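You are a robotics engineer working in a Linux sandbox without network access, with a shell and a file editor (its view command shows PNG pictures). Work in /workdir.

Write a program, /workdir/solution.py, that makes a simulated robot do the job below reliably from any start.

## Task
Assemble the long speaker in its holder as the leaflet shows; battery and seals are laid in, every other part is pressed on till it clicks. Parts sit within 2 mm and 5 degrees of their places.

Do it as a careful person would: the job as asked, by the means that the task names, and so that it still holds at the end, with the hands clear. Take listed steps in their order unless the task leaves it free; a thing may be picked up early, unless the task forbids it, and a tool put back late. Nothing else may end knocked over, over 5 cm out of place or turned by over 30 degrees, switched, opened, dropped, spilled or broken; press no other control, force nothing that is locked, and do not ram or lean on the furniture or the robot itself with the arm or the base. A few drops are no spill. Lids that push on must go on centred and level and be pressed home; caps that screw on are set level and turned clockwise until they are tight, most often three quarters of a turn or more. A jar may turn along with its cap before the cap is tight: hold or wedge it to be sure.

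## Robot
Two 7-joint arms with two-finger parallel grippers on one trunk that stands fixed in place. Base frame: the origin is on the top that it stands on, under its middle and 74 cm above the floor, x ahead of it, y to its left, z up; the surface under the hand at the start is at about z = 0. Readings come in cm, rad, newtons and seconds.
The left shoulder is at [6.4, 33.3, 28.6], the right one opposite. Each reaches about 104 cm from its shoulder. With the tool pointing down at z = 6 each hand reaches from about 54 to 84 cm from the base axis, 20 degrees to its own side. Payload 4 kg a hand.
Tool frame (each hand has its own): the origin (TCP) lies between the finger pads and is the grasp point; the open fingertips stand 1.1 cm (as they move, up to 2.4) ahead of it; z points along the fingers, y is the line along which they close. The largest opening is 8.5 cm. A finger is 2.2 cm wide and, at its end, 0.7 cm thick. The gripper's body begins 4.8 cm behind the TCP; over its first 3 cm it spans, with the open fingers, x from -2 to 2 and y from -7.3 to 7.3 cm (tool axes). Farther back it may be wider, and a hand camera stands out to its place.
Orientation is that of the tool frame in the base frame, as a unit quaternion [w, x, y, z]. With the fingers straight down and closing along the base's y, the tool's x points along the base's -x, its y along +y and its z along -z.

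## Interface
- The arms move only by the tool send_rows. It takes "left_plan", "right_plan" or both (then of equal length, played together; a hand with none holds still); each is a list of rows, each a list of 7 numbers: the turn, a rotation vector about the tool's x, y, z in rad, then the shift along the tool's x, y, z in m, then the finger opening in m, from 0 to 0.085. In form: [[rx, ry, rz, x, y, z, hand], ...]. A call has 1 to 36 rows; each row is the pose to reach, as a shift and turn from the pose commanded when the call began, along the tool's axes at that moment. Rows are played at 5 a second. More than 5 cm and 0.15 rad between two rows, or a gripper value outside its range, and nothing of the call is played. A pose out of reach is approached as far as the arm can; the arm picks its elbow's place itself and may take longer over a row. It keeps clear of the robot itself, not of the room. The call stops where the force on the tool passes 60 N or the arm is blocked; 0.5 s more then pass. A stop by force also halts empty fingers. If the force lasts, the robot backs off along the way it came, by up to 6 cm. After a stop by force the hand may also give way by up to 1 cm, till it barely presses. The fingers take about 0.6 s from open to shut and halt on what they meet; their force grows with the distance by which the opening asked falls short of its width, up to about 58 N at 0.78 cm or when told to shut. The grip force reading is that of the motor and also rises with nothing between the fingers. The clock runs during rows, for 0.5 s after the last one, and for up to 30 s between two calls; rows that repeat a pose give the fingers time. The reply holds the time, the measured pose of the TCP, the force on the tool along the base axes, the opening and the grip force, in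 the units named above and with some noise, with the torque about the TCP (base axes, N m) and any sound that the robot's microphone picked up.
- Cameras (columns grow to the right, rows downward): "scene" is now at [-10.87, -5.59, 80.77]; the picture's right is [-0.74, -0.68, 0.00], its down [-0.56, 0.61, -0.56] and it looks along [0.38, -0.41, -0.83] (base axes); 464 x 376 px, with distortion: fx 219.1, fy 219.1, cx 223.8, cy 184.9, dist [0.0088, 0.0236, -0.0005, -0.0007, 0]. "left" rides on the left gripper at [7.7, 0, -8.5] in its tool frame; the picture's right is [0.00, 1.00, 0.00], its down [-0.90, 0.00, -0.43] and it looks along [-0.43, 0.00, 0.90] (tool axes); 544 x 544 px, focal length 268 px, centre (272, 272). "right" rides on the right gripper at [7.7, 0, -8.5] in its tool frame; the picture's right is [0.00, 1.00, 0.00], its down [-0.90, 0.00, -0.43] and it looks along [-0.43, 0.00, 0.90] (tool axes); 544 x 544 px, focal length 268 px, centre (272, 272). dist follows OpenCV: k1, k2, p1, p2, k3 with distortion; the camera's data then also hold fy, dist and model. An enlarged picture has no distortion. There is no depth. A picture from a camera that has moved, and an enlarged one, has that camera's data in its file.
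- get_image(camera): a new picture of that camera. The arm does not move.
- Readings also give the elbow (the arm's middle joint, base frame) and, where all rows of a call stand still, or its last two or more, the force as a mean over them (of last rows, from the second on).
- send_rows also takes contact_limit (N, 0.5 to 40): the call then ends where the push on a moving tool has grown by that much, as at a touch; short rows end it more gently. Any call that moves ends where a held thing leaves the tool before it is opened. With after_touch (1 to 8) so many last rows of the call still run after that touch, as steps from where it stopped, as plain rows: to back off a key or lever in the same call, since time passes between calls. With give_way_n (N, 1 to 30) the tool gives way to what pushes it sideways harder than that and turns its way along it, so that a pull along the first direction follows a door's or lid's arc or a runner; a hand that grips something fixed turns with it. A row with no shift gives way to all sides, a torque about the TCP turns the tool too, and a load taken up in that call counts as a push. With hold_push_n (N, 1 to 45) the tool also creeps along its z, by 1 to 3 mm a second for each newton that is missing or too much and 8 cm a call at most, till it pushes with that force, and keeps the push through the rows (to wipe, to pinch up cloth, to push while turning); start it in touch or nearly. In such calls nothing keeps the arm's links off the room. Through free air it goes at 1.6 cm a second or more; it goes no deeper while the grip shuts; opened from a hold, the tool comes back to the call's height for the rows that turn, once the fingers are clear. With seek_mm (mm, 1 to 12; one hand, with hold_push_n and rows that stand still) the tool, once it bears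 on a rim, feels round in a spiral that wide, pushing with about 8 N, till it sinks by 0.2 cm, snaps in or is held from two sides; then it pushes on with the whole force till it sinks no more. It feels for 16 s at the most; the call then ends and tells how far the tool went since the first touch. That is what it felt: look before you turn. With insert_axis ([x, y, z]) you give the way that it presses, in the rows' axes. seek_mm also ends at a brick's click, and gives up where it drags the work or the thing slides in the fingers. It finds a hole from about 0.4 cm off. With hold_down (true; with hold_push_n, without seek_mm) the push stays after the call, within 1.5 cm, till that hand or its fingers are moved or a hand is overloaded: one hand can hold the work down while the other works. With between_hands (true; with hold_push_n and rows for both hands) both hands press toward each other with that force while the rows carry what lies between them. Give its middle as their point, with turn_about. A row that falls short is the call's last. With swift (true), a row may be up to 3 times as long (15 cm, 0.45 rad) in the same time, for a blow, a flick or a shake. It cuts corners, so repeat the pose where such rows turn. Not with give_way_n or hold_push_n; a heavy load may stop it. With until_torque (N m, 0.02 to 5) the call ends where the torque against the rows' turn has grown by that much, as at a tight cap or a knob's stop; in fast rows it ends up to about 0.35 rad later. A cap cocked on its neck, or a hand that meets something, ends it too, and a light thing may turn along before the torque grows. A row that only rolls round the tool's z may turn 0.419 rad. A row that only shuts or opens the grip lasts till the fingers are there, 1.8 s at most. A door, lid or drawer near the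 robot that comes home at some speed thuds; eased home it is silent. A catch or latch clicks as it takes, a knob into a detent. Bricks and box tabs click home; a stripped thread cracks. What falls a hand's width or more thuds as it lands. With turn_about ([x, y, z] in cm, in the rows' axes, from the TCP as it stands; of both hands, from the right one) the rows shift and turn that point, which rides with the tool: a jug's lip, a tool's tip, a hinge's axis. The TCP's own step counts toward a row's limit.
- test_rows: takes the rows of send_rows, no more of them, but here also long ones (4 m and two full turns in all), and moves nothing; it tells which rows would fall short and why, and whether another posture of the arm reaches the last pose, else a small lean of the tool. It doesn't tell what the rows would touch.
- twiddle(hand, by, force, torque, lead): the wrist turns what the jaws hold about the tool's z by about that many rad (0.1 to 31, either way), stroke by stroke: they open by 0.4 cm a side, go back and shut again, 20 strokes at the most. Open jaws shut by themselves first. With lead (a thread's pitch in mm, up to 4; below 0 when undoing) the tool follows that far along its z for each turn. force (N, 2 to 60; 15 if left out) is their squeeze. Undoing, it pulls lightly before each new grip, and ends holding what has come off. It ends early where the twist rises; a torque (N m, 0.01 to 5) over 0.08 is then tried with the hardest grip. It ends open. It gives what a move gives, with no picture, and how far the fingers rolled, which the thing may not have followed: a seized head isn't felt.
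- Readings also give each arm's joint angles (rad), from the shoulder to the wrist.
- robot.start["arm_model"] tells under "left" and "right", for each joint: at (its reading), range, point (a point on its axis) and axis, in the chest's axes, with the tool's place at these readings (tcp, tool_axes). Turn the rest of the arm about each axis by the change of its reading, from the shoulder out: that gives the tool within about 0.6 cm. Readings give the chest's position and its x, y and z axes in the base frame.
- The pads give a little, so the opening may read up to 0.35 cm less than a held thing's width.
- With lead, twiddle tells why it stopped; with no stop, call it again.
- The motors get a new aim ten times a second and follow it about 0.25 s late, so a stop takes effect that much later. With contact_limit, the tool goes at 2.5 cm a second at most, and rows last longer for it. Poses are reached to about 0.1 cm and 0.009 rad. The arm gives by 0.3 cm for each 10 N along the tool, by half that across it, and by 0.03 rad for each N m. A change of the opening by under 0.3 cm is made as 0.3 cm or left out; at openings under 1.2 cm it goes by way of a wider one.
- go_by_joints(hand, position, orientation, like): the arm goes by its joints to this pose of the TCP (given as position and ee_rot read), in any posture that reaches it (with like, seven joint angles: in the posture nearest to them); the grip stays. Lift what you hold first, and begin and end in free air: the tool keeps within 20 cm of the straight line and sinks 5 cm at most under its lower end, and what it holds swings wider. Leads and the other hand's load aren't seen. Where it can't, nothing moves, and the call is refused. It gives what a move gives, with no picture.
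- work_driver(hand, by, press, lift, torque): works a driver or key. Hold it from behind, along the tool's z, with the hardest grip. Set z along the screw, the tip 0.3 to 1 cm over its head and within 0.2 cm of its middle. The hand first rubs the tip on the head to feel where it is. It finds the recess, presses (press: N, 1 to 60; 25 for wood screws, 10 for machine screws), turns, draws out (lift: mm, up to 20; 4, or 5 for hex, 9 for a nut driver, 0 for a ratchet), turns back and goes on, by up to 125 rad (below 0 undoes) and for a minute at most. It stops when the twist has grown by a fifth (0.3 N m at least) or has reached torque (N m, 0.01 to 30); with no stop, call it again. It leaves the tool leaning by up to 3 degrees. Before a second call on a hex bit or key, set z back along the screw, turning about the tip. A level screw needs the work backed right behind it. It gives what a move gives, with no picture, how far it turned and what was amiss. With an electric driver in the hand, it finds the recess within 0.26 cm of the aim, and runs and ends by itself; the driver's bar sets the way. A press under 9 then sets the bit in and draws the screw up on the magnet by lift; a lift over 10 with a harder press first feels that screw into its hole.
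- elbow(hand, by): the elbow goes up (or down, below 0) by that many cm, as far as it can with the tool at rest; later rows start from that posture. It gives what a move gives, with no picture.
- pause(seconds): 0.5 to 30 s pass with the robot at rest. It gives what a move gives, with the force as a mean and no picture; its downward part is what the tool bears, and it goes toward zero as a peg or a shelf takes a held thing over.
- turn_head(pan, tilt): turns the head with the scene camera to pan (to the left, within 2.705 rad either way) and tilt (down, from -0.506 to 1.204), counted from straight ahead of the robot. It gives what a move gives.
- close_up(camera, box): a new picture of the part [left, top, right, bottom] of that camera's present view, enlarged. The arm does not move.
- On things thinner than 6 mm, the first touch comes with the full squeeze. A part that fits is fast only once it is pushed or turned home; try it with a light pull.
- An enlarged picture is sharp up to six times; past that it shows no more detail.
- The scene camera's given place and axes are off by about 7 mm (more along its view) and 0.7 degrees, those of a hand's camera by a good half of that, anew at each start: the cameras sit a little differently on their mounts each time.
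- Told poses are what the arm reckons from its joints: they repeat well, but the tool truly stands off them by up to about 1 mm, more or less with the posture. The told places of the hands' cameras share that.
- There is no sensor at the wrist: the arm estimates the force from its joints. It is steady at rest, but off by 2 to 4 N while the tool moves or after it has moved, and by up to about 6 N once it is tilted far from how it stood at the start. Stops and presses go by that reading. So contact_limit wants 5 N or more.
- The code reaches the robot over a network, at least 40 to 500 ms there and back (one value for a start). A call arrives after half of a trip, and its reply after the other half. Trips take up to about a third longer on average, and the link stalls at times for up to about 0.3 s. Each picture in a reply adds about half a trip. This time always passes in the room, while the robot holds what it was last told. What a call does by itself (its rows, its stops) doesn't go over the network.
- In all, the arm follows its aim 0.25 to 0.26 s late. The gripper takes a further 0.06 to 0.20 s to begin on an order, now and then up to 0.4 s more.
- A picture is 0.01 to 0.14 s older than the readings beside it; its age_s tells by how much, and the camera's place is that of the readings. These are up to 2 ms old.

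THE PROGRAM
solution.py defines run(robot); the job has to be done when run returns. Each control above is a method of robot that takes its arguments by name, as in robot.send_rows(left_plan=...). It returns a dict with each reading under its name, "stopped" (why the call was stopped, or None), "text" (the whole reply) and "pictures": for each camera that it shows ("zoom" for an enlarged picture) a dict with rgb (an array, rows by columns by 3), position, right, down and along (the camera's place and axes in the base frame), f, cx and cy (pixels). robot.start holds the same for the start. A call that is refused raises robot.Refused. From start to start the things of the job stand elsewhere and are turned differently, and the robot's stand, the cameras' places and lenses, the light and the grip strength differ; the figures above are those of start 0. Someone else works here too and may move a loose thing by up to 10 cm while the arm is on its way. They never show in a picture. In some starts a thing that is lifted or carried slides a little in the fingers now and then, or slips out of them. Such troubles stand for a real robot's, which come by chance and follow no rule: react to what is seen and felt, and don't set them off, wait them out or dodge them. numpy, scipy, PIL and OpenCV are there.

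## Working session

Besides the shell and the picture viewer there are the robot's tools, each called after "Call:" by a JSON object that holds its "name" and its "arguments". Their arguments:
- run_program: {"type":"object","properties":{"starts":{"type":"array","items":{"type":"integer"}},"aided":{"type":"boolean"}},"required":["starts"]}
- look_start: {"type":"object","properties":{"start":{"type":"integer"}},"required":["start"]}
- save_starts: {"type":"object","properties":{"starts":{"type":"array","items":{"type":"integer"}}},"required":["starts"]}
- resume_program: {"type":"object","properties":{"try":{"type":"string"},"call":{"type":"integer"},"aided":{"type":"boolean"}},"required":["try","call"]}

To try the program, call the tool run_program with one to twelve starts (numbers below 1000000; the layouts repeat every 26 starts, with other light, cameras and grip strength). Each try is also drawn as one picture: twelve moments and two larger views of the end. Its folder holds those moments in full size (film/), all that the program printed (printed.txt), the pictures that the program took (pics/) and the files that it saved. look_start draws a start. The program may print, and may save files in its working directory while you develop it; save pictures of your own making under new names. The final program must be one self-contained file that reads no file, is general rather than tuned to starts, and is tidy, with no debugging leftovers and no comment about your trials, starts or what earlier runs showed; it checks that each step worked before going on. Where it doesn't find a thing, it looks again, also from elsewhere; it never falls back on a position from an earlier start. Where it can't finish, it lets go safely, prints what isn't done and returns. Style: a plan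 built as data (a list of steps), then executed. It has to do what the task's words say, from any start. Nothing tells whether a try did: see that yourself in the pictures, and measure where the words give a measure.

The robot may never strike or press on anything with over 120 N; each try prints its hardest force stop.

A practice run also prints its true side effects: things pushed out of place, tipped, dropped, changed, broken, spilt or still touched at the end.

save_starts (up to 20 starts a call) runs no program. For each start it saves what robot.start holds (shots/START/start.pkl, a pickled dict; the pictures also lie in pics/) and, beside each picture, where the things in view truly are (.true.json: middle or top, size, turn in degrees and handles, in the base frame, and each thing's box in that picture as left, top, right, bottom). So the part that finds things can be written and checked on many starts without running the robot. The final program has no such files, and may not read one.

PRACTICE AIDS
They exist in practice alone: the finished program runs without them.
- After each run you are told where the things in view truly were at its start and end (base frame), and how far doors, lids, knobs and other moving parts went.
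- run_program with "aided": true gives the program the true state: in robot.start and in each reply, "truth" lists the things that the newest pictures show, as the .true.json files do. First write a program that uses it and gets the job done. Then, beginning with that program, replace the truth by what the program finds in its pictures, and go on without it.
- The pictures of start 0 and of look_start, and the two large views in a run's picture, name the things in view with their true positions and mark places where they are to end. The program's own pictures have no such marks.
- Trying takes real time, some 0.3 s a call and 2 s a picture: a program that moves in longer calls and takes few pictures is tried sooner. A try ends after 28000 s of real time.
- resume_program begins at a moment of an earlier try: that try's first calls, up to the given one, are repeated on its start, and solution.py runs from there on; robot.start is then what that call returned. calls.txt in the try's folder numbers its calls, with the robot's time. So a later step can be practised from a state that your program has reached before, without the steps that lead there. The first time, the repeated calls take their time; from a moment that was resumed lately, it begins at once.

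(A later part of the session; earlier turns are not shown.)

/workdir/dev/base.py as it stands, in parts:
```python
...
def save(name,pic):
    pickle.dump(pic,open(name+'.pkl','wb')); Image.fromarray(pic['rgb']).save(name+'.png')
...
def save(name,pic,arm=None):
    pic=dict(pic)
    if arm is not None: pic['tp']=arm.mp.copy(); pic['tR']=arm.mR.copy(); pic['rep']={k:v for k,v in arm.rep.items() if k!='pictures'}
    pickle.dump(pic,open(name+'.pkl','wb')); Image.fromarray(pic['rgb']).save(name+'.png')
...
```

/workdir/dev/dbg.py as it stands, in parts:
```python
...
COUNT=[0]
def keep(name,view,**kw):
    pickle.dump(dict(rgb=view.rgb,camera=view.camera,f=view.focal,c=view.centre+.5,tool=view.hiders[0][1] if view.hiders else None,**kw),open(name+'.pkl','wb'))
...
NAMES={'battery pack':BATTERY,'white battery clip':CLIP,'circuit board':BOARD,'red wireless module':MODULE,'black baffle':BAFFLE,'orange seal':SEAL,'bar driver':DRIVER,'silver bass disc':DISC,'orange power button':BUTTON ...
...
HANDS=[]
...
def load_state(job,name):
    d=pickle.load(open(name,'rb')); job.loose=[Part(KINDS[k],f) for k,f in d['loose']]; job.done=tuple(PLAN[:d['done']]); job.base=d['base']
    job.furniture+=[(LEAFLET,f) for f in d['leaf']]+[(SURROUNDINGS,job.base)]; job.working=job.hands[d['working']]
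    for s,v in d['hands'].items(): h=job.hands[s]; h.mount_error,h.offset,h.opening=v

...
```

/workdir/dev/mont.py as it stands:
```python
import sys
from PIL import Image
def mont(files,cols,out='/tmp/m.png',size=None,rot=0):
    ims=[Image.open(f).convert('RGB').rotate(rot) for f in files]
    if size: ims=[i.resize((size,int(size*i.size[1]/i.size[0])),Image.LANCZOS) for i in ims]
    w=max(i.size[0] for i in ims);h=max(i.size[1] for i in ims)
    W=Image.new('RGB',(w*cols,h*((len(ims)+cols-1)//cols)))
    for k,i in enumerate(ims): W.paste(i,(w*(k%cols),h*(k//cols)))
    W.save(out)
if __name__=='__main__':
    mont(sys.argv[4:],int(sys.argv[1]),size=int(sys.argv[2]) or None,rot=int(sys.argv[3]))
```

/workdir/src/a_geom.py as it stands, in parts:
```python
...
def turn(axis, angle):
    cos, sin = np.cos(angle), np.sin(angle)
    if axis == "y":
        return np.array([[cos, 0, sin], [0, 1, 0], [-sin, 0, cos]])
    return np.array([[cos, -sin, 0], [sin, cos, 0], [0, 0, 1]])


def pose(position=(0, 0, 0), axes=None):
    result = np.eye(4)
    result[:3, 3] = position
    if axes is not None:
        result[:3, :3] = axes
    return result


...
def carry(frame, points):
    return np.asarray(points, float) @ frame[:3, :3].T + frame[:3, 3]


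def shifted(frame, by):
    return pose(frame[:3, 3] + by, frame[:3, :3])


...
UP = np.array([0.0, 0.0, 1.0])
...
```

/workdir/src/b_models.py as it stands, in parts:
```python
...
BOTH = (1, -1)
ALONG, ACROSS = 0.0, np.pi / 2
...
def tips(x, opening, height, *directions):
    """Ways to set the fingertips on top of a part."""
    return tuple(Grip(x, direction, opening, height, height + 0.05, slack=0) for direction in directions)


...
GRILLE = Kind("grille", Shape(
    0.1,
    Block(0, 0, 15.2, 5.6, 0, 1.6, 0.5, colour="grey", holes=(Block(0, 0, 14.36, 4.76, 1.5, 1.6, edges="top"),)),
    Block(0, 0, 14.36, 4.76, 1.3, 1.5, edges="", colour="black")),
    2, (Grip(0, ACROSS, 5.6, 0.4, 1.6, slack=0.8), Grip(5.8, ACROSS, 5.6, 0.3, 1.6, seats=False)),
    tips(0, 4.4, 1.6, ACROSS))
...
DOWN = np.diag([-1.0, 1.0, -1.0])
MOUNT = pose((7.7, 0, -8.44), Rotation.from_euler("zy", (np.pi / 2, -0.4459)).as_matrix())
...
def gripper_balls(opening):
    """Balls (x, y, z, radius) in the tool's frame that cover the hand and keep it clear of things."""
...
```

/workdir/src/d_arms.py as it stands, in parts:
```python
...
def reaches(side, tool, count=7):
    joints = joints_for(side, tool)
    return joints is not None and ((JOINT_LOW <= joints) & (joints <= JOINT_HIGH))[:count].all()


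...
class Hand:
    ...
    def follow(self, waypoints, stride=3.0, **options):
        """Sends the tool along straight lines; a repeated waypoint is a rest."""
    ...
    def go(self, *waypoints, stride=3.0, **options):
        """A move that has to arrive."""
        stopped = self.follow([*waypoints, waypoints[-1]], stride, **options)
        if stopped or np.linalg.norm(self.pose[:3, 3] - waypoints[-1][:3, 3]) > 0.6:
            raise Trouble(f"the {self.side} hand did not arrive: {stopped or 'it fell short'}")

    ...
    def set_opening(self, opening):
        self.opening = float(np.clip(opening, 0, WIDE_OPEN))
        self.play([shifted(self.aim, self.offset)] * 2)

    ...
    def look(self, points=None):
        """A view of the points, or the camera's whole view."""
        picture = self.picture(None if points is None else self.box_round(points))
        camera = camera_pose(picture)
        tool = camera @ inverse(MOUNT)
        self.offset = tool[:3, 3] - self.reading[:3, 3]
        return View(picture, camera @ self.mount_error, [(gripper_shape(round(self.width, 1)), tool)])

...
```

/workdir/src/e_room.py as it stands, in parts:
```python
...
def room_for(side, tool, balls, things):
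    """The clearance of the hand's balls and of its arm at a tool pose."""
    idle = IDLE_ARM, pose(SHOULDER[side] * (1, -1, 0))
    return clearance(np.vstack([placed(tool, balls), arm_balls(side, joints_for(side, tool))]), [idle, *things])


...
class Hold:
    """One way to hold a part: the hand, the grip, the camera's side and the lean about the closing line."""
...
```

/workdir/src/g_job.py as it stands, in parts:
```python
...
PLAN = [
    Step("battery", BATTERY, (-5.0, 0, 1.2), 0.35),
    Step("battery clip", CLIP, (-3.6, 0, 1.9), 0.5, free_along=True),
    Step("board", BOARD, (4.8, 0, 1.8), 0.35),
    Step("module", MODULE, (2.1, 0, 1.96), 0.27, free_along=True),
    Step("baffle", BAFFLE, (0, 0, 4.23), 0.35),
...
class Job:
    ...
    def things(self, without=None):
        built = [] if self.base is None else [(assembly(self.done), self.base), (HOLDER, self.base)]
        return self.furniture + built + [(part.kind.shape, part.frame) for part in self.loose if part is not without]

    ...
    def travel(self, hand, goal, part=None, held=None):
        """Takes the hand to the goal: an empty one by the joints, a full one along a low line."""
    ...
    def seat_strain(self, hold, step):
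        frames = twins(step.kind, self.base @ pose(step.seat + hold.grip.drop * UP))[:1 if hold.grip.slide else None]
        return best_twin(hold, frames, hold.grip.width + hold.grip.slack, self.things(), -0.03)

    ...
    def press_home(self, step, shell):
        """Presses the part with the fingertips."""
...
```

```bash
cd /workdir && cat dev/dbg.py dev/x1.py dev/lab2.py dev/build.sh; ls runs/029_start9 runs/029_start9/pics | head -120
```

```text
import pickle, time, os
from PIL import Image
np.set_printoptions(precision=3,suppress=True,linewidth=200)
COUNT=[0]
def keep(name,view,**kw):
    pickle.dump(dict(rgb=view.rgb,camera=view.camera,f=view.focal,c=view.centre+.5,tool=view.hiders[0][1] if view.hiders else None,**kw),open(name+'.pkl','wb'))
def note(tag,view,shape,before,found,hand=None):
    COUNT[0]+=1; name=f"{COUNT[0]:03d}_{tag.replace(' ','_')}"
    print(' ',name,'match %.2f'%found.match,step_of(inverse(before)@found.frame),'' if hand is None else f"w {hand.width} F {hand.reply[hand.side+'_grip_force']} t {hand.reply['clock']}")
    im=(255*(view.rgb/255.)**.7).astype(np.uint8)
    for u in view.edges(shape,found.frame)[1]: cv2.circle(im,(int(u[0]*16),int(u[1]*16)),10,(255,0,255),-1,cv2.LINE_AA,4)
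    Image.fromarray(im).save(name+'.jpg',quality=88)
    keep(name,view,before=before,frame=found.frame,width=-1 if not view.hiders else round(2*(view.hiders[0][0].blocks[0].y-.35),1))
NAMES={'battery pack':BATTERY,'white battery clip':CLIP,'circuit board':BOARD,'red wireless module':MODULE,'black baffle':BAFFLE,'orange seal':SEAL,'bar driver':DRIVER,'silver bass disc':DISC,'orange power button':BUTTON,'ribbed volume knob':KNOB,'long grille':GRILLE}
def extra(hand):
    return ' | '.join(l for l in hand.reply['text'].split('\n') if not l.startswith(('left_','right_','chest','head pan','clock','right joints','left joints')))

def note_touch(tag,h,goal): print('  ',tag,(h.pose[:3,3]-goal[:3,3]).round(2),h.force,h.width,h.reply['clock'],h.reply.get('heard') or '',(h.reply["stopped"] or "")[15:75].replace("(right hand): the force on the tool changed by as much as was","")[:50])
def note_press(h,start): print('     p',(h.pose[:3,3]-start[:3,3]).round(2),h.force,h.reply.get('heard') or '',(h.reply['stopped'] or '')[:60])
def guarded(f):
    def run(robot):
        try: f(robot)
        except Exception:
            import traceback; print(traceback.format_exc()[-700:])
            for h in HANDS: print(h.side,h.pose[:3,3],'aim',h.aim[:3,3],h.joints,h.force,h.width,extra(h)[:500])
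    return run
HANDS=[]

class Counted:
    def __init__(s,r): s.r=r; s.n=0; s.start=r.start; s.Refused=r.Refused
    def __getattr__(s,k):
        f=getattr(s.r,k)
        def g(**kw):
            s.n+=1; return f(**kw)
        return g
KINDS={k.name:k for k in NAMES.values()}
def save_state(job,name):
    pickle.dump(dict(loose=[(p.kind.name,p.frame) for p in job.loose],done=len(job.done),base=job.base,leaf=[f for s,f in job.furniture if s is LEAFLET],
      hands={s:(h.mount_error,h.offset,h.opening) for s,h in job.hands.items()},working=job.working.side),open(name,'wb'))
def load_state(job,name):
    d=pickle.load(open(name,'rb')); job.loose=[Part(KINDS[k],f) for k,f in d['loose']]; job.done=tuple(PLAN[:d['done']]); job.base=d['base']
    job.furniture+=[(LEAFLET,f) for f in d['leaf']]+[(SURROUNDINGS,job.base)]; job.working=job.hands[d['working']]
    for s,v in d['hands'].items(): h=job.hands[s]; h.mount_error,h.offset,h.opening=v

def snap(h,tag,r=4.):
    COUNT[0]+=1; v=h.look(carry(h.pose,[(a*r,b*r,2) for a in BOTH for b in BOTH])); Image.fromarray(v.rgb).save(f"{COUNT[0]:03d}_{tag}.jpg",quality=90); keep(f"{COUNT[0]:03d}_{tag}",v,width=h.width)
RESUME=('/workdir/runs/028_start9/state_266.pkl',295)

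def survey_pose(eye,yaw,tilt):
    R=turn('z',yaw)@DOWN@turn('y',tilt)
    return pose(np.array(eye)-R@MOUNT[:3,3],R)
def cheat(job):
    robot=job.robot; h=job.use('right')
    job.travel(h,survey_pose((46,-25,52),np.pi,0))
    T=list(robot.start['truth'])+robot.get_image(camera='right')['truth']+robot.get_image(camera='scene')['truth']
    seen={}
    for t in T: seen[(t['name'],round(t['centre'][0]/3),round(t['centre'][1]/3))]=t
    for t in seen.values():
        fr=flat_pose(*t['centre'][:2],0,np.radians(t['yaw']))
        if t['name'] in NAMES: job.loose.append(Part(NAMES[t['name']],fr))
        if t['name']=='header card': job.base=flat_pose(t['centre'][0]-7.5,t['centre'][1]-31.2,0,-np.pi/2)
        if t['name']=='leaflet': job.furniture.append((LEAFLET,leaflet_frame(fr@pose((0,-9.65,0)))))
    job.furniture.append((SURROUNDINGS,job.base)); print(len(job.loose),'parts',len(job.furniture))
@guarded
def run(robot):
    robot=Counted(robot); job=Job(robot); HANDS.extend(job.hands.values()); t0=time.time()
    if RESUME: load_state(job,RESUME[0]); robot.n=RESUME[1]; job.done=tuple(PLAN[:9]); job.loose=[p for p in job.loose if p.kind is not DRIVER]; job.working.rise(3)
    else: cheat(job)
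    for step in PLAN[len(job.done):]:
        save_state(job,f'state_{robot.n}.pkl'); print('call',robot.n)
        cost,part,hold,spot=job.choose(step); print('==',step.name,round(cost,2),hold.side,round(np.degrees(hold.lean)),spot is not None)
        try: held=job.take(part,hold)
        except Trouble as e:
            print(e); h=job.working; h.rise(15)
            T=[t for t in robot.get_image(camera=h.side)['truth'] if NAMES.get(t['name']) is part.kind]
            t=min(T,key=lambda t:np.linalg.norm(part.frame[:2,3]-t['centre'][:2])); part.frame=flat_pose(*t['centre'][:2],0,np.radians(t['yaw']))
            cost,part,hold,spot=job.choose(step); held=job.take(part,hold)
        h=job.working; h.rise(1.5)
        if spot is not None:
            job.lay_down(h,part,held,spot)
            cost,part,hold,spot=job.choose(step); print('==',step.name,round(cost,2),hold.side,round(np.degrees(hold.lean)),spot is not None)
            held=job.take(part,hold); h=job.working; h.rise(1.5)
        goal,held=job.aim_at_seat(h,step,hold,part,held); shell=job.shell
        clicks=h.clicks
        if hold.grip.drop: job.ring_on(h,goal)
        else: gap=job.lower(h,step,goal)
        if step.kind.presses: h.press(13,gap+.15); note_touch('in grip',h,goal)
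        job.let_go(h,hold.grip)
        h.follow([shifted(h.pose,4*UP)],.5); note_touch('up',h,goal)
        job.loose.remove(part)
        if step.kind.presses and h.clicks==clicks: job.press_home(step,shell); h=job.working
        job.done+=(step,)
        h.set_opening(8.5)
        v=h.look(carry(job.base,SHELL.corners)); f=fit([v],assembly(job.done),job.base,(.1,.1,.04,.002,.002,.004)); note('after',v,assembly(job.done),job.base,f)
        seat=f.frame@pose(step.seat); v.hiders.append((assembly(job.done[:-1]),f.frame)); note('seated',v,step.kind.shape,seat,fit([v],step.kind.shape,seat,(.1,.1,.1,.02,.02,.03)))
        print('  real',round(time.time()-t0))
import sys,pickle,glob,json,os,time
sys.path.insert(0,'/workdir/dev')
for _f in sorted(glob.glob('/workdir/src/*.py')): exec(compile(open(_f).read(),_f,'exec'))
from PIL import Image
from mont import mont
np.set_printoptions(precision=3,suppress=True,linewidth=200)
def load(f): return pickle.load(open(f,'rb'))
def overlay(v,objs,name,gamma=.7,scale=1):
    im=(255*(v.rgb/255.)**gamma).astype(np.uint8); im=cv2.resize(im,None,fx=scale,fy=scale,interpolation=cv2.INTER_CUBIC)
    for sh,T in objs:
        for u in (v.edges(sh,T)[1]+.5)*scale-.5: cv2.circle(im,(int(u[0]*16),int(u[1]*16)),12,(255,0,255),-1,cv2.LINE_AA,4)
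    Image.fromarray(im).save(name); return name
def kept(f):
    d=load(f); v=View(dict(rgb=d['rgb'],f=d['f'],cx=d['c'][0],cy=d['c'][1]),d['camera'],[(gripper_shape(round(d.get('width',8.5),1)),d['tool'])] if d.get('tool') is not None else []); v.d=d; return v
def ray(v,u): return v.camera[:3,:3]@np.r_[(np.array(u)-v.centre)/v.focal,1]
def ground(v,u,z=0): r=ray(v,u); return v.eye+r*(z-v.eye[2])/r[2]
def tri(*vu):
    A=0;b=0
    for v,u in vu: r=unit(ray(v,u)); M=np.eye(3)-np.outer(r,r); A=A+M; b=b+M@v.eye
    return np.linalg.solve(A,b)
#!/bin/bash
# build.sh [extra dev files]: concatenates src + extras into solution.py
cd /workdir; cat src/*.py "$@" > solution.py; python -m py_compile solution.py && wc -l solution.py
runs/029_start9:
001_on_table.jpg
001_on_table.pkl
002_gripped.jpg
002_gripped.pkl
003_in_hand.jpg
003_in_hand.pkl
004_shell.jpg
004_shell.pkl
005_after.jpg
005_after.pkl
006_seated.jpg
006_seated.pkl
007_on_table.jpg
007_on_table.pkl
008_gripped.jpg
008_gripped.pkl
009_in_hand.jpg
009_in_hand.pkl
010_shell.jpg
010_shell.pkl
011_after.jpg
011_after.pkl
012_seated.jpg
012_seated.pkl
013_on_table.jpg
013_on_table.pkl
014_gripped.jpg
014_gripped.pkl
015_in_hand.jpg
015_in_hand.pkl
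016_shell.jpg
016_shell.pkl
017_after.jpg
017_after.pkl
018_seated.jpg
018_seated.pkl
019_on_table.jpg
019_on_table.pkl
020_gripped.jpg
020_gripped.pkl
021_in_hand.jpg
021_in_hand.pkl
022_shell.jpg
022_shell.pkl
023_after.jpg
023_after.pkl
024_seated.jpg
024_seated.pkl
calls.txt
film
film.png
pics
printed.txt
solution.py
state_296.pkl
state_328.pkl
state_361.pkl
state_396.pkl

runs/029_start9/pics:
344_zoom.json
344_zoom.png
348_zoom.json
348_zoom.png
353_zoom.json
353_zoom.png
354_zoom.json
354_zoom.png
375_zoom.json
375_zoom.png
379_zoom.json
379_zoom.png
383_zoom.json
383_zoom.png
388_zoom.json
388_zoom.png
389_zoom.json
389_zoom.png
410_zoom.json
410_zoom.png
413_zoom.json
413_zoom.png
417_zoom.json
417_zoom.png
421_zoom.json
421_zoom.png
422_zoom.json
422_zoom.png
446_zoom.json
446_zoom.png
449_zoom.json
449_zoom.png
453_zoom.json
453_zoom.png
457_zoom.json
457_zoom.png
458_zoom.json
458_zoom.png
478_zoom.json
478_zoom.png
```

```bash
cd /workdir && python dev/mont.py 2 700 0 runs/029_start9/022_shell.jpg runs/029_start9/023_after.jpg runs/029_start9/019_on_table.jpg runs/029_start9/017_after.jpg; tail -45 runs/029_start9/calls.txt | cut -c1-200
```

```text
383 721.9 s send_rows
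384 724.1 s send_rows
385 727.0 s send_rows
386 730.2 s go_by_joints
387 731.2 s send_rows
388 733.4 s send_rows
389 736.0 s send_rows
390 737.0 s send_rows
391 738.0 s send_rows
392 739.1 s send_rows
393 740.3 s send_rows
394 741.7 s send_rows
395 743.3 s send_rows
396 743.4 s close_up
397 749.5 s go_by_joints
398 750.9 s send_rows
399 751.0 s close_up
400 752.1 s send_rows
401 753.9 s send_rows
402 755.3 s send_rows
403 755.4 s close_up
404 756.8 s send_rows
405 760.9 s send_rows
406 761.0 s close_up
407 761.2 s close_up
408 762.7 s send_rows
409 763.5 s send_rows
410 767.6 s send_rows
411 768.6 s send_rows
412 769.6 s send_rows
413 770.6 s send_rows
414 771.8 s send_rows
415 774.2 s send_rows
416 776.7 s send_rows
417 778.8 s send_rows
418 781.5 s send_rows
419 782.6 s send_rows
420 783.6 s send_rows
421 785.1 s send_rows
422 786.1 s send_rows
423 787.1 s send_rows
424 788.3 s send_rows
425 789.7 s send_rows
426 791.1 s send_rows
427 791.2 s close_up
```

View /tmp/m.png

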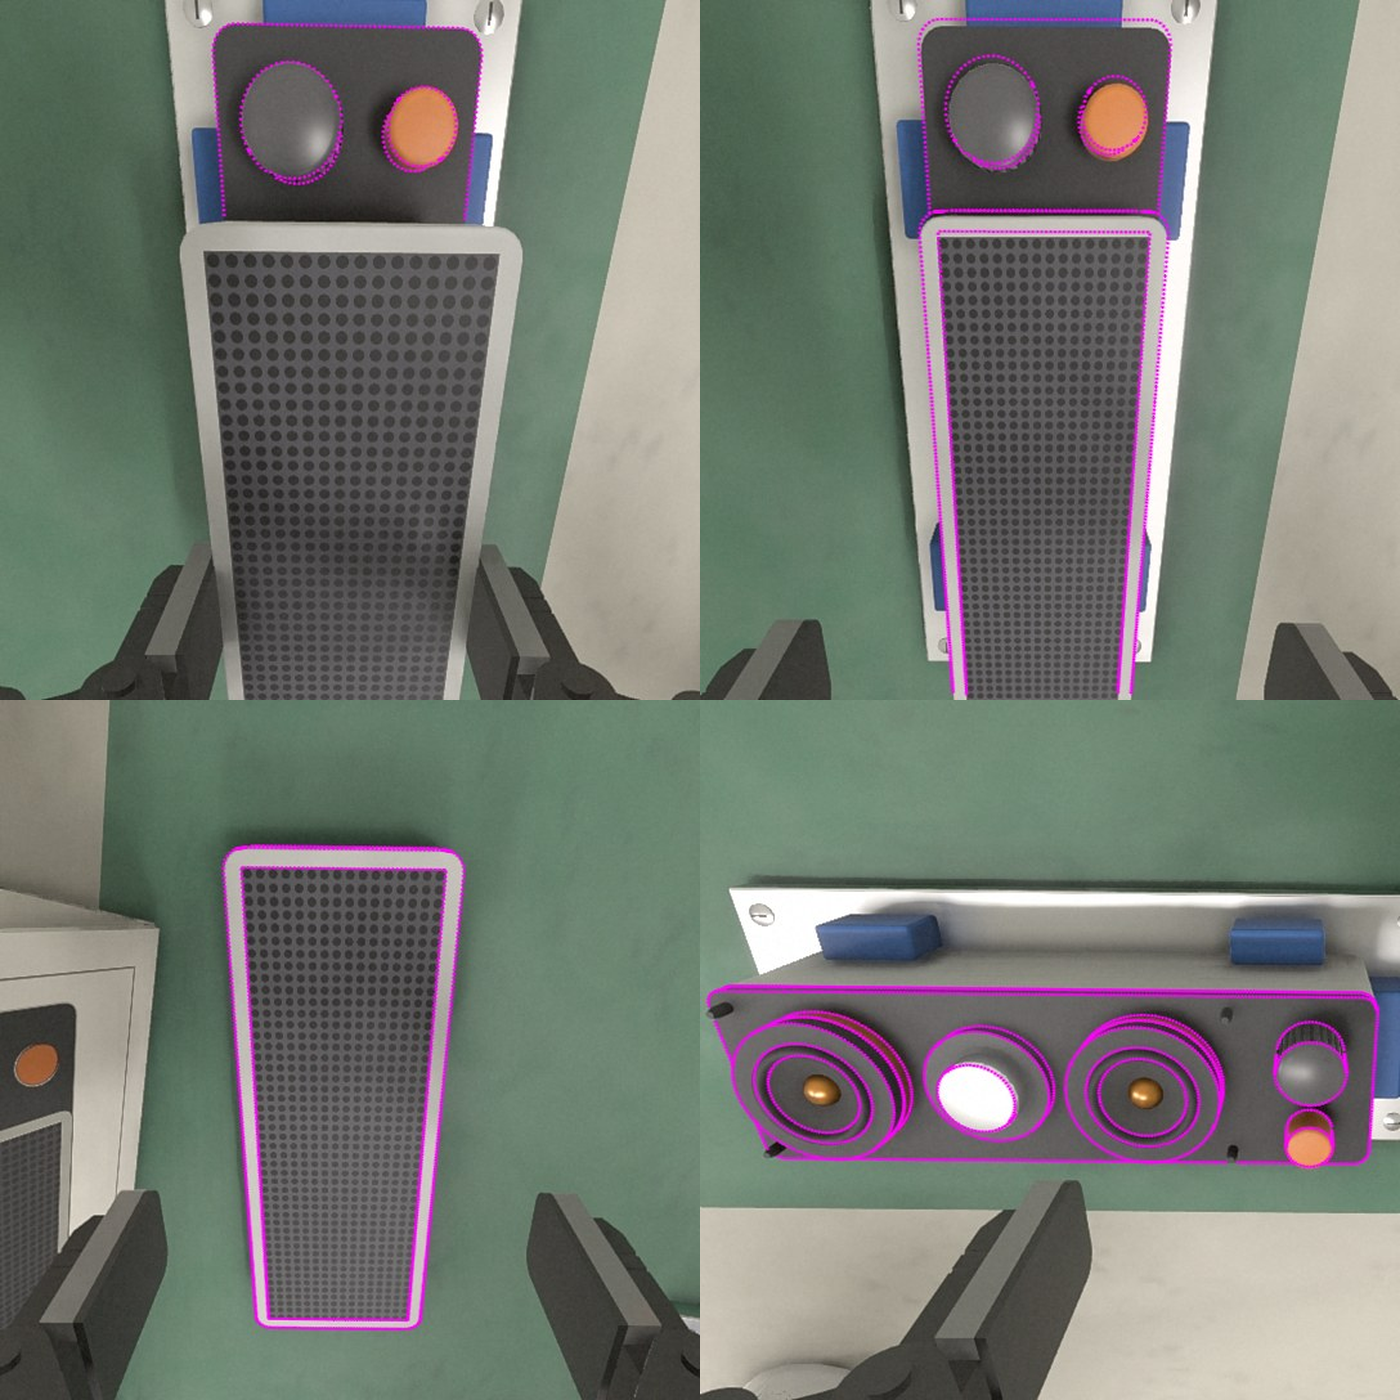

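View /workdir/runs/029_start9/film.png

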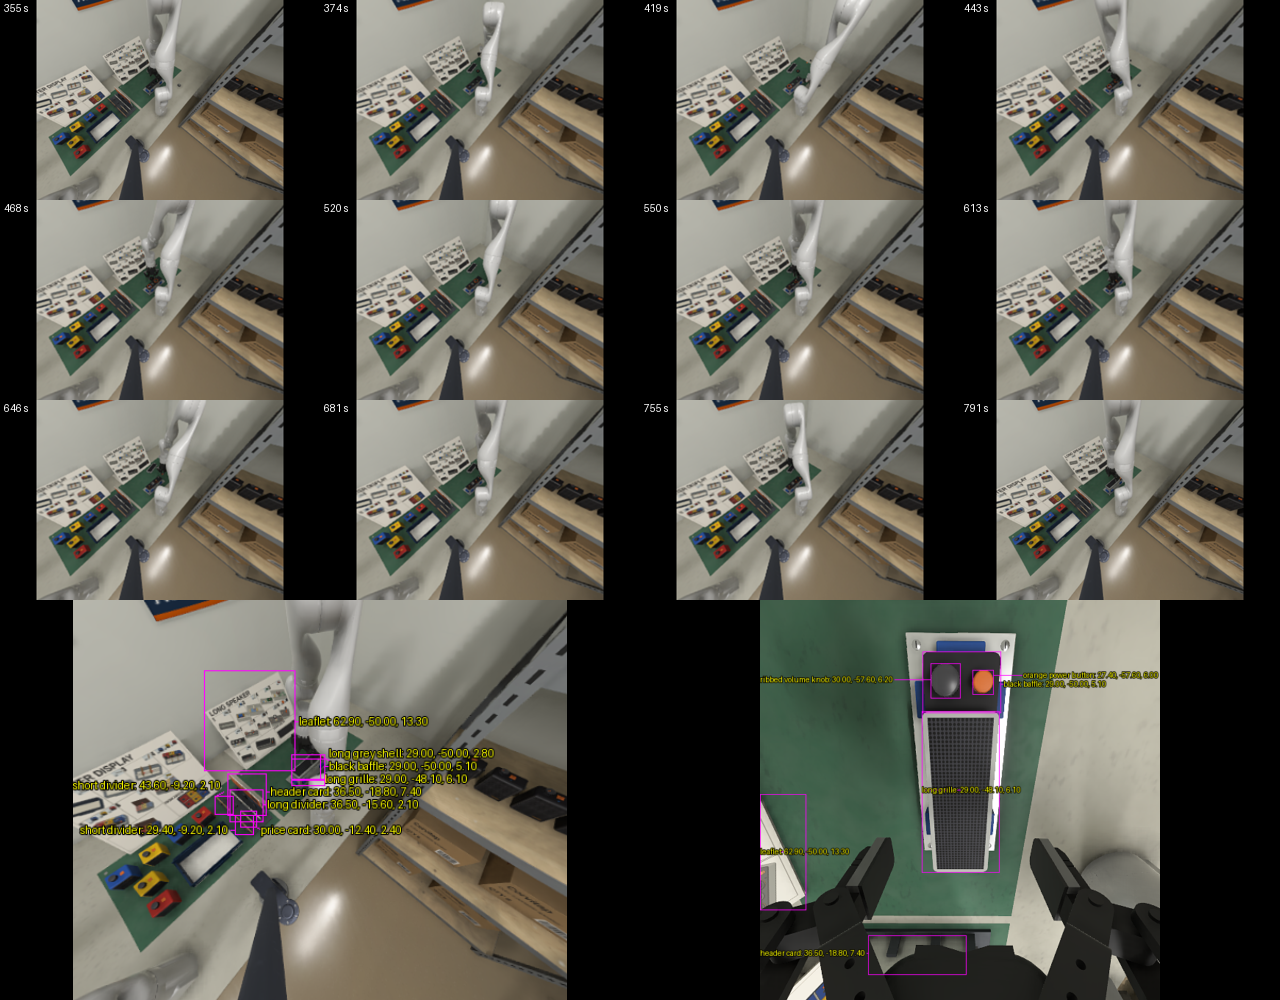

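```bash
cd /workdir && cat > dev/x4.py <<'EOF'

def side(job,h,tag):
    R=turn('z',np.pi)@DOWN@turn('y',-0.25)
    tool=pose(job.base[:3,3]+(0,1.9,0)+(2,0,10),R)
    best=None
    for yaw in (0,np.pi):
        for tilt in (-.3,-.2,0):
            R=turn('z',yaw)@DOWN@turn('y',tilt); cam=(R@MOUNT[:3,3]); s=np.sign(cam[0])
            tool=pose(job.base[:3,3]+(s*9,1.9,7),R)
            if reaches('right',tool) and room_for('right',tool,gripper_balls(8.5),job.things())>.5 and best is None: best=tool
    job.travel(h,best)
    for u in (-8,4):
        COUNT[0]+=1; v=h.look(carry(job.base,[(u+a*2,b*3,5.5) for a in BOTH for b in BOTH])); Image.fromarray(v.rgb).save(f"{COUNT[0]:03d}_{tag}.jpg",quality=92); keep(f"{COUNT[0]:03d}_{tag}",v,width=h.width)
    print([(t['name'],t['centre'],t['yaw']) for t in job.robot.get_image(camera='right')['truth'] if t['name'] in NAMES])
@guarded
def run(robot):
    job=Job(robot); HANDS.extend(job.hands.values()); load_state(job,'/workdir/runs/029_start9/state_396.pkl'); job.done=tuple(PLAN); job.loose=[]
    h=job.working; h.opening=8.5
    side(job,h,'before')
    job.done=tuple(PLAN[:12])
    for u,w in ((-6,4.4),(6,4.4),(0,0)):
        step=replace(PLAN[-1],kind=replace(GRILLE,presses=tips(u,w,1.6,ACROSS),turns=1))
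        print(u,w); c=h.clicks
        job.press_home(step,job.base)
        if h.clicks>c: break
    job.done=tuple(PLAN); h.set_opening(8.5)
    side(job,h,'after')
EOF
dev/build.sh dev/dbg.py dev/x4.py
```

```text
1177 solution.py
```

Call:
{"name": "resume_program", "arguments": {"try": "029_start9", "call": 426, "aided": true}}

```text
start 9: the program ran to its end; ended at 877 s after 46 calls; force stops 0; side effects: none; picture: runs/030_start9/film.png
truly, at the start (base frame, cm): battery pack middle [26.8, -32.6, 0.8], turned -43.0 degrees; orange seal middle [37.0, -78.1, 0.2], turned -42.0 degrees; orange seal middle [12.5, -53.9, 0.2], turned -170.0 degrees; white battery clip middle [19.9, -30.4, 0.7], turned 134.0 degrees; circuit board middle [15.9, -45.7, 2.2], turned 175.0 degrees; red wireless module middle [49.6, -54.0, 0.5], turned 14.0 degrees; black baffle middle [41.6, -32.4, 0.9], turned -103.0 degrees; bar driver middle [38.4, -66.8, 1.3], turned 64.0 degrees; bar driver middle [22.7, -68.1, 1.3], turned -176.0 degrees; silver bass disc middle [9.8, -67.4, 0.8], turned 119.0 degrees; ribbed volume knob middle [39.2, -91.4, 0.8], turned 32.0 degrees; orange power button middle [40.5, -85.9, 0.6], turned 20.0 degrees; long grille middle [47.3, -66.6, 0.8], turned 103.0 degrees; header card middle [36.5, -18.8, 7.4], turned -180.0 degrees; short divider middle [43.6, -9.2, 2.1], turned -180.0 degrees; price card middle [30.0, -12.4, 2.4], turned -180.0 degrees
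truly, at the end (base frame, cm): orange seal middle [29.0, -43.5, 5.5], turned -76.0 degrees; black baffle middle [29.0, -50.0, 5.1], turned -90.0 degrees; bar driver middle [29.0, -43.4, 5.2], turned -150.0 degrees; bar driver middle [29.0, -52.8, 5.2], turned -90.0 degrees; orange power button middle [27.4, -57.6, 6.0], turned 177.0 degrees; long grille middle [29.0, -48.1, 6.1], turned 90.0 degrees; long grey shell middle [29.0, -50.0, 2.8], turned -90.0 degrees; leaflet middle [62.9, -50.0, 13.3], turned -90.0 degrees; header card middle [36.5, -18.8, 7.4], turned -180.0 degrees; long divider middle [36.5, -15.6, 2.1], turned -180.0 degrees; price card middle [30.0, -12.4, 2.4], turned -180.0 degrees; short divider middle [43.6, -9.2, 2.1], turned -180.0 degrees; short divider middle [29.4, -9.2, 2.1], turned -180.0 degrees; torn driver middle [18.0, 78.0, 1.3], turned -90.0 degrees
[('orange seal', [29.0, -43.4, 5.5], -76.0), ('black baffle', [29.0, -50.0, 5.1], -90.0), ('bar driver', [29.0, -43.4, 5.2], -150.0), ('bar driver', [29.0, -52.8, 5.2], -90.0), ('silver bass disc', [29.0, -48.1, 5.6], -30.0), ('long grille', [29.0, -48.1, 6.1], 90.0)]
-6 4.4
   tips [0.04 0.03 0.07] [-1.6  0.1  1.1] 4.43 810.8  11 (right hand): the force on the tool changed by 
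     p [-0.01  0.   -0.03] [-1.6  3.1 11.7]  
     p [ 0.01  0.   -0.04] [-5.   1.5 26. ]  
     p [ 0.01  0.   -0.05] [-4.4  2.7 37. ]  
     p [ 0.06  0.   -0.06] [-5.7  3.4 50.6]  
   pressed [-0.   -0.05  0.13] [-0.6  0.2 -0.2] 4.43 816.4  2 (right hand): the held thing left the tool; the 
6 4.4
   tips [0.02 0.   0.1 ] [-0.3 -0.8  2.1] 4.43 834.0  10 (right hand): the force on the tool changed by 
     p [ 0.02  0.   -0.04] [-1.4  0.6 10.9]  
     p [ 0.03 -0.02 -0.03] [-2.3  3.8 24.4]  
     p [ 0.04 -0.02 -0.05] [-4.4  3.9 38.1]  
     p [ 0.05 -0.02 -0.1 ] [-4.7  4.5 50.1]  
     p [ 0.06 -0.02 -0.11] [-4.4  3.5 52.6]  
   pressed [-0.01  0.    0.1 ] [-0.3  0.   2.4] 4.43 840.7  2 (right hand): the held thing left the tool; the 
0 0
   tips [ 0.03 -0.02  0.09] [-1.6  0.3  1.1] 0.0 859.7  11 (right hand): the force on the tool changed by 
     p [-0.01  0.   -0.02] [-2.4 -0.2 10.3]  
     p [-0.01  0.   -0.05] [-3.4  3.2 26.9]  
     p [-0.03  0.   -0.05] [-5.   4.3 37.7]  
     p [-0.02  0.   -0.06] [-8.   2.3 50.9]  
   pressed [-0.02 -0.03  0.1 ] [-0.7  0.3  0.3] 0.0 864.7  
[('orange seal', [29.0, -43.5, 5.5], -76.0), ('black baffle', [29.0, -50.0, 5.1], -90.0), ('bar driver', [29.0, -43.4, 5.2], -150.0), ('bar driver', [29.0, -52.8, 5.2], -90.0), ('silver bass disc', [29.0, -48.1, 5.6], -30.0), ('orange power button', [27.4, -57.6, 6.0], 177.0), ('long grille', [29.0, -48.1, 6.1], 90.0)]
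```

```bash
cd /workdir && python dev/mont.py 2 750 0 runs/030_start9/*.jpg
```

```text
(no output)
```

View /tmp/m.png

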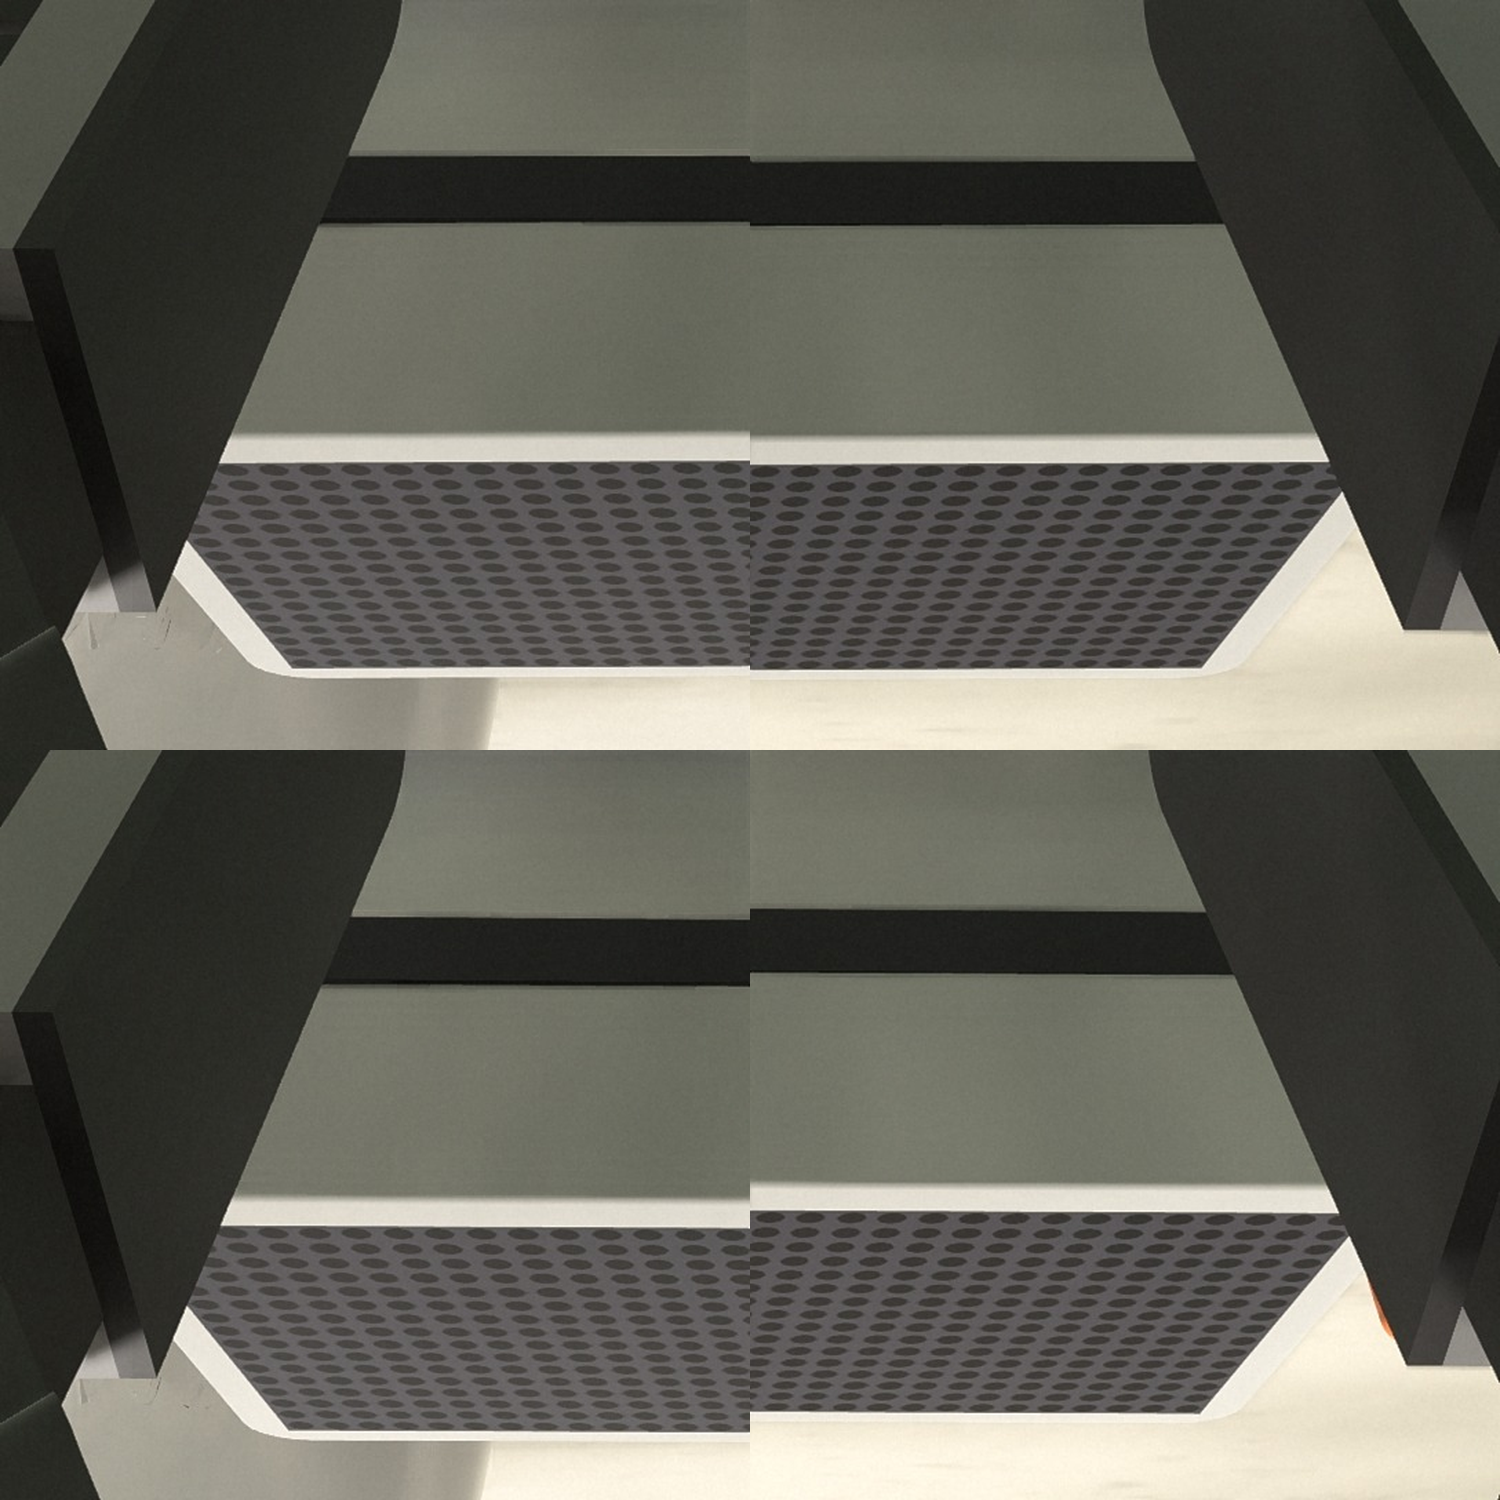

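```bash
cd /workdir && cat > dev/x4.py <<'EOF'

@guarded
def run(robot):
    job=Job(robot); HANDS.extend(job.hands.values()); load_state(job,'/workdir/runs/029_start9/state_396.pkl'); job.done=tuple(PLAN[:12]); job.loose=[]
    h=job.working; h.opening=6.4
    hold=Hold('right',GRILLE.grips[0],False,0.)
    fr=job.seat_strain(hold,PLAN[-1])[1]; tool=shifted(fr@hold.tool,.3*UP)
    job.travel(h,shifted(tool,4*UP)); h.go(tool,stride=.5); h.set_opening(5.2)
    def T(): print([(t['name'][-8:],t['centre'][2],t['yaw']) for t in robot.get_image(camera='right')['truth'] if t['name'] in NAMES],h.force,h.reply.get('heard'))
    T(); h.follow([shifted(tool,.4*UP)]*2,.2); T(); h.follow([shifted(tool,.8*UP)]*2,.2); T(); h.follow([shifted(tool,0*UP)]*2,.2); T()
EOF
dev/build.sh dev/dbg.py dev/x4.py
```

```text
1160 solution.py
```

Call:
{"name": "resume_program", "arguments": {"try": "029_start9", "call": 426, "aided": true}}

```text
start 9: the program ran to its end; ended at 803 s after 10 calls; force stops 0; side effects: bar grille is still touched; picture: runs/031_start9/film.png
truly, at the start (base frame, cm): battery pack middle [26.8, -32.6, 0.8], turned -43.0 degrees; orange seal middle [37.0, -78.1, 0.2], turned -42.0 degrees; orange seal middle [12.5, -53.9, 0.2], turned -170.0 degrees; white battery clip middle [19.9, -30.4, 0.7], turned 134.0 degrees; circuit board middle [15.9, -45.7, 2.2], turned 175.0 degrees; red wireless module middle [49.6, -54.0, 0.5], turned 14.0 degrees; black baffle middle [41.6, -32.4, 0.9], turned -103.0 degrees; bar driver middle [38.4, -66.8, 1.3], turned 64.0 degrees; bar driver middle [22.7, -68.1, 1.3], turned -176.0 degrees; silver bass disc middle [9.8, -67.4, 0.8], turned 119.0 degrees; ribbed volume knob middle [39.2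, -91.4, 0.8], turned 32.0 degrees; orange power button middle [40.5, -85.9, 0.6], turned 20.0 degrees; long grille middle [47.3, -66.6, 0.8], turned 103.0 degrees; header card middle [36.5, -18.8, 7.4], turned -180.0 degrees; short divider middle [43.6, -9.2, 2.1], turned -180.0 degrees; price card middle [30.0, -12.4, 2.4], turned -180.0 degrees
truly, at the end (base frame, cm): black baffle middle [29.0, -50.0, 5.1], turned -90.0 degrees; ribbed volume knob middle [30.0, -57.6, 6.2], turned -150.0 degrees; orange power button middle [27.4, -57.5, 6.0], turned 177.0 degrees; long grille middle [29.0, -48.1, 6.1], turned 90.0 degrees; long grey shell middle [29.0, -50.0, 2.8], turned -90.0 degrees; header card middle [36.5, -18.8, 7.4], turned -180.0 degrees; leaflet middle [62.9, -50.0, 13.3], turned -90.0 degrees; long divider middle [36.5, -15.6, 2.1], turned -180.0 degrees; price card middle [30.0, -12.4, 2.4], turned -180.0 degrees; short divider middle [29.4, -9.2, 2.1], turned -180.0 degrees; torn driver middle [18.0, 78.0, 1.3], turned -90.0 degrees; short divider middle [43.6, -9.2, 2.1], turned -180.0 degrees
[('k baffle', 5.1, -90.0), ('ume knob', 6.2, -150.0), ('r button', 6.0, 177.0), ('g grille', 6.1, 90.0)] [-0.8  0.2  1.4] None
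[('k baffle', 5.3, -90.0), ('ume knob', 6.5, -150.0), ('r button', 6.2, 177.0), ('g grille', 6.4, 90.0)] [-0.5  0.7 -3.1] None
[('k baffle', 5.8, -90.0), ('ume knob', 6.9, -150.0), ('r button', 6.7, 177.0), ('g grille', 6.8, 91.0)] [ 1.   0.6 -3.4] None
[('k baffle', 5.1, -90.0), ('ume knob', 6.2, -150.0), ('r button', 6.0, 177.0), ('g grille', 6.1, 90.0)] [ 2.  -0.9 -0.5] None
```

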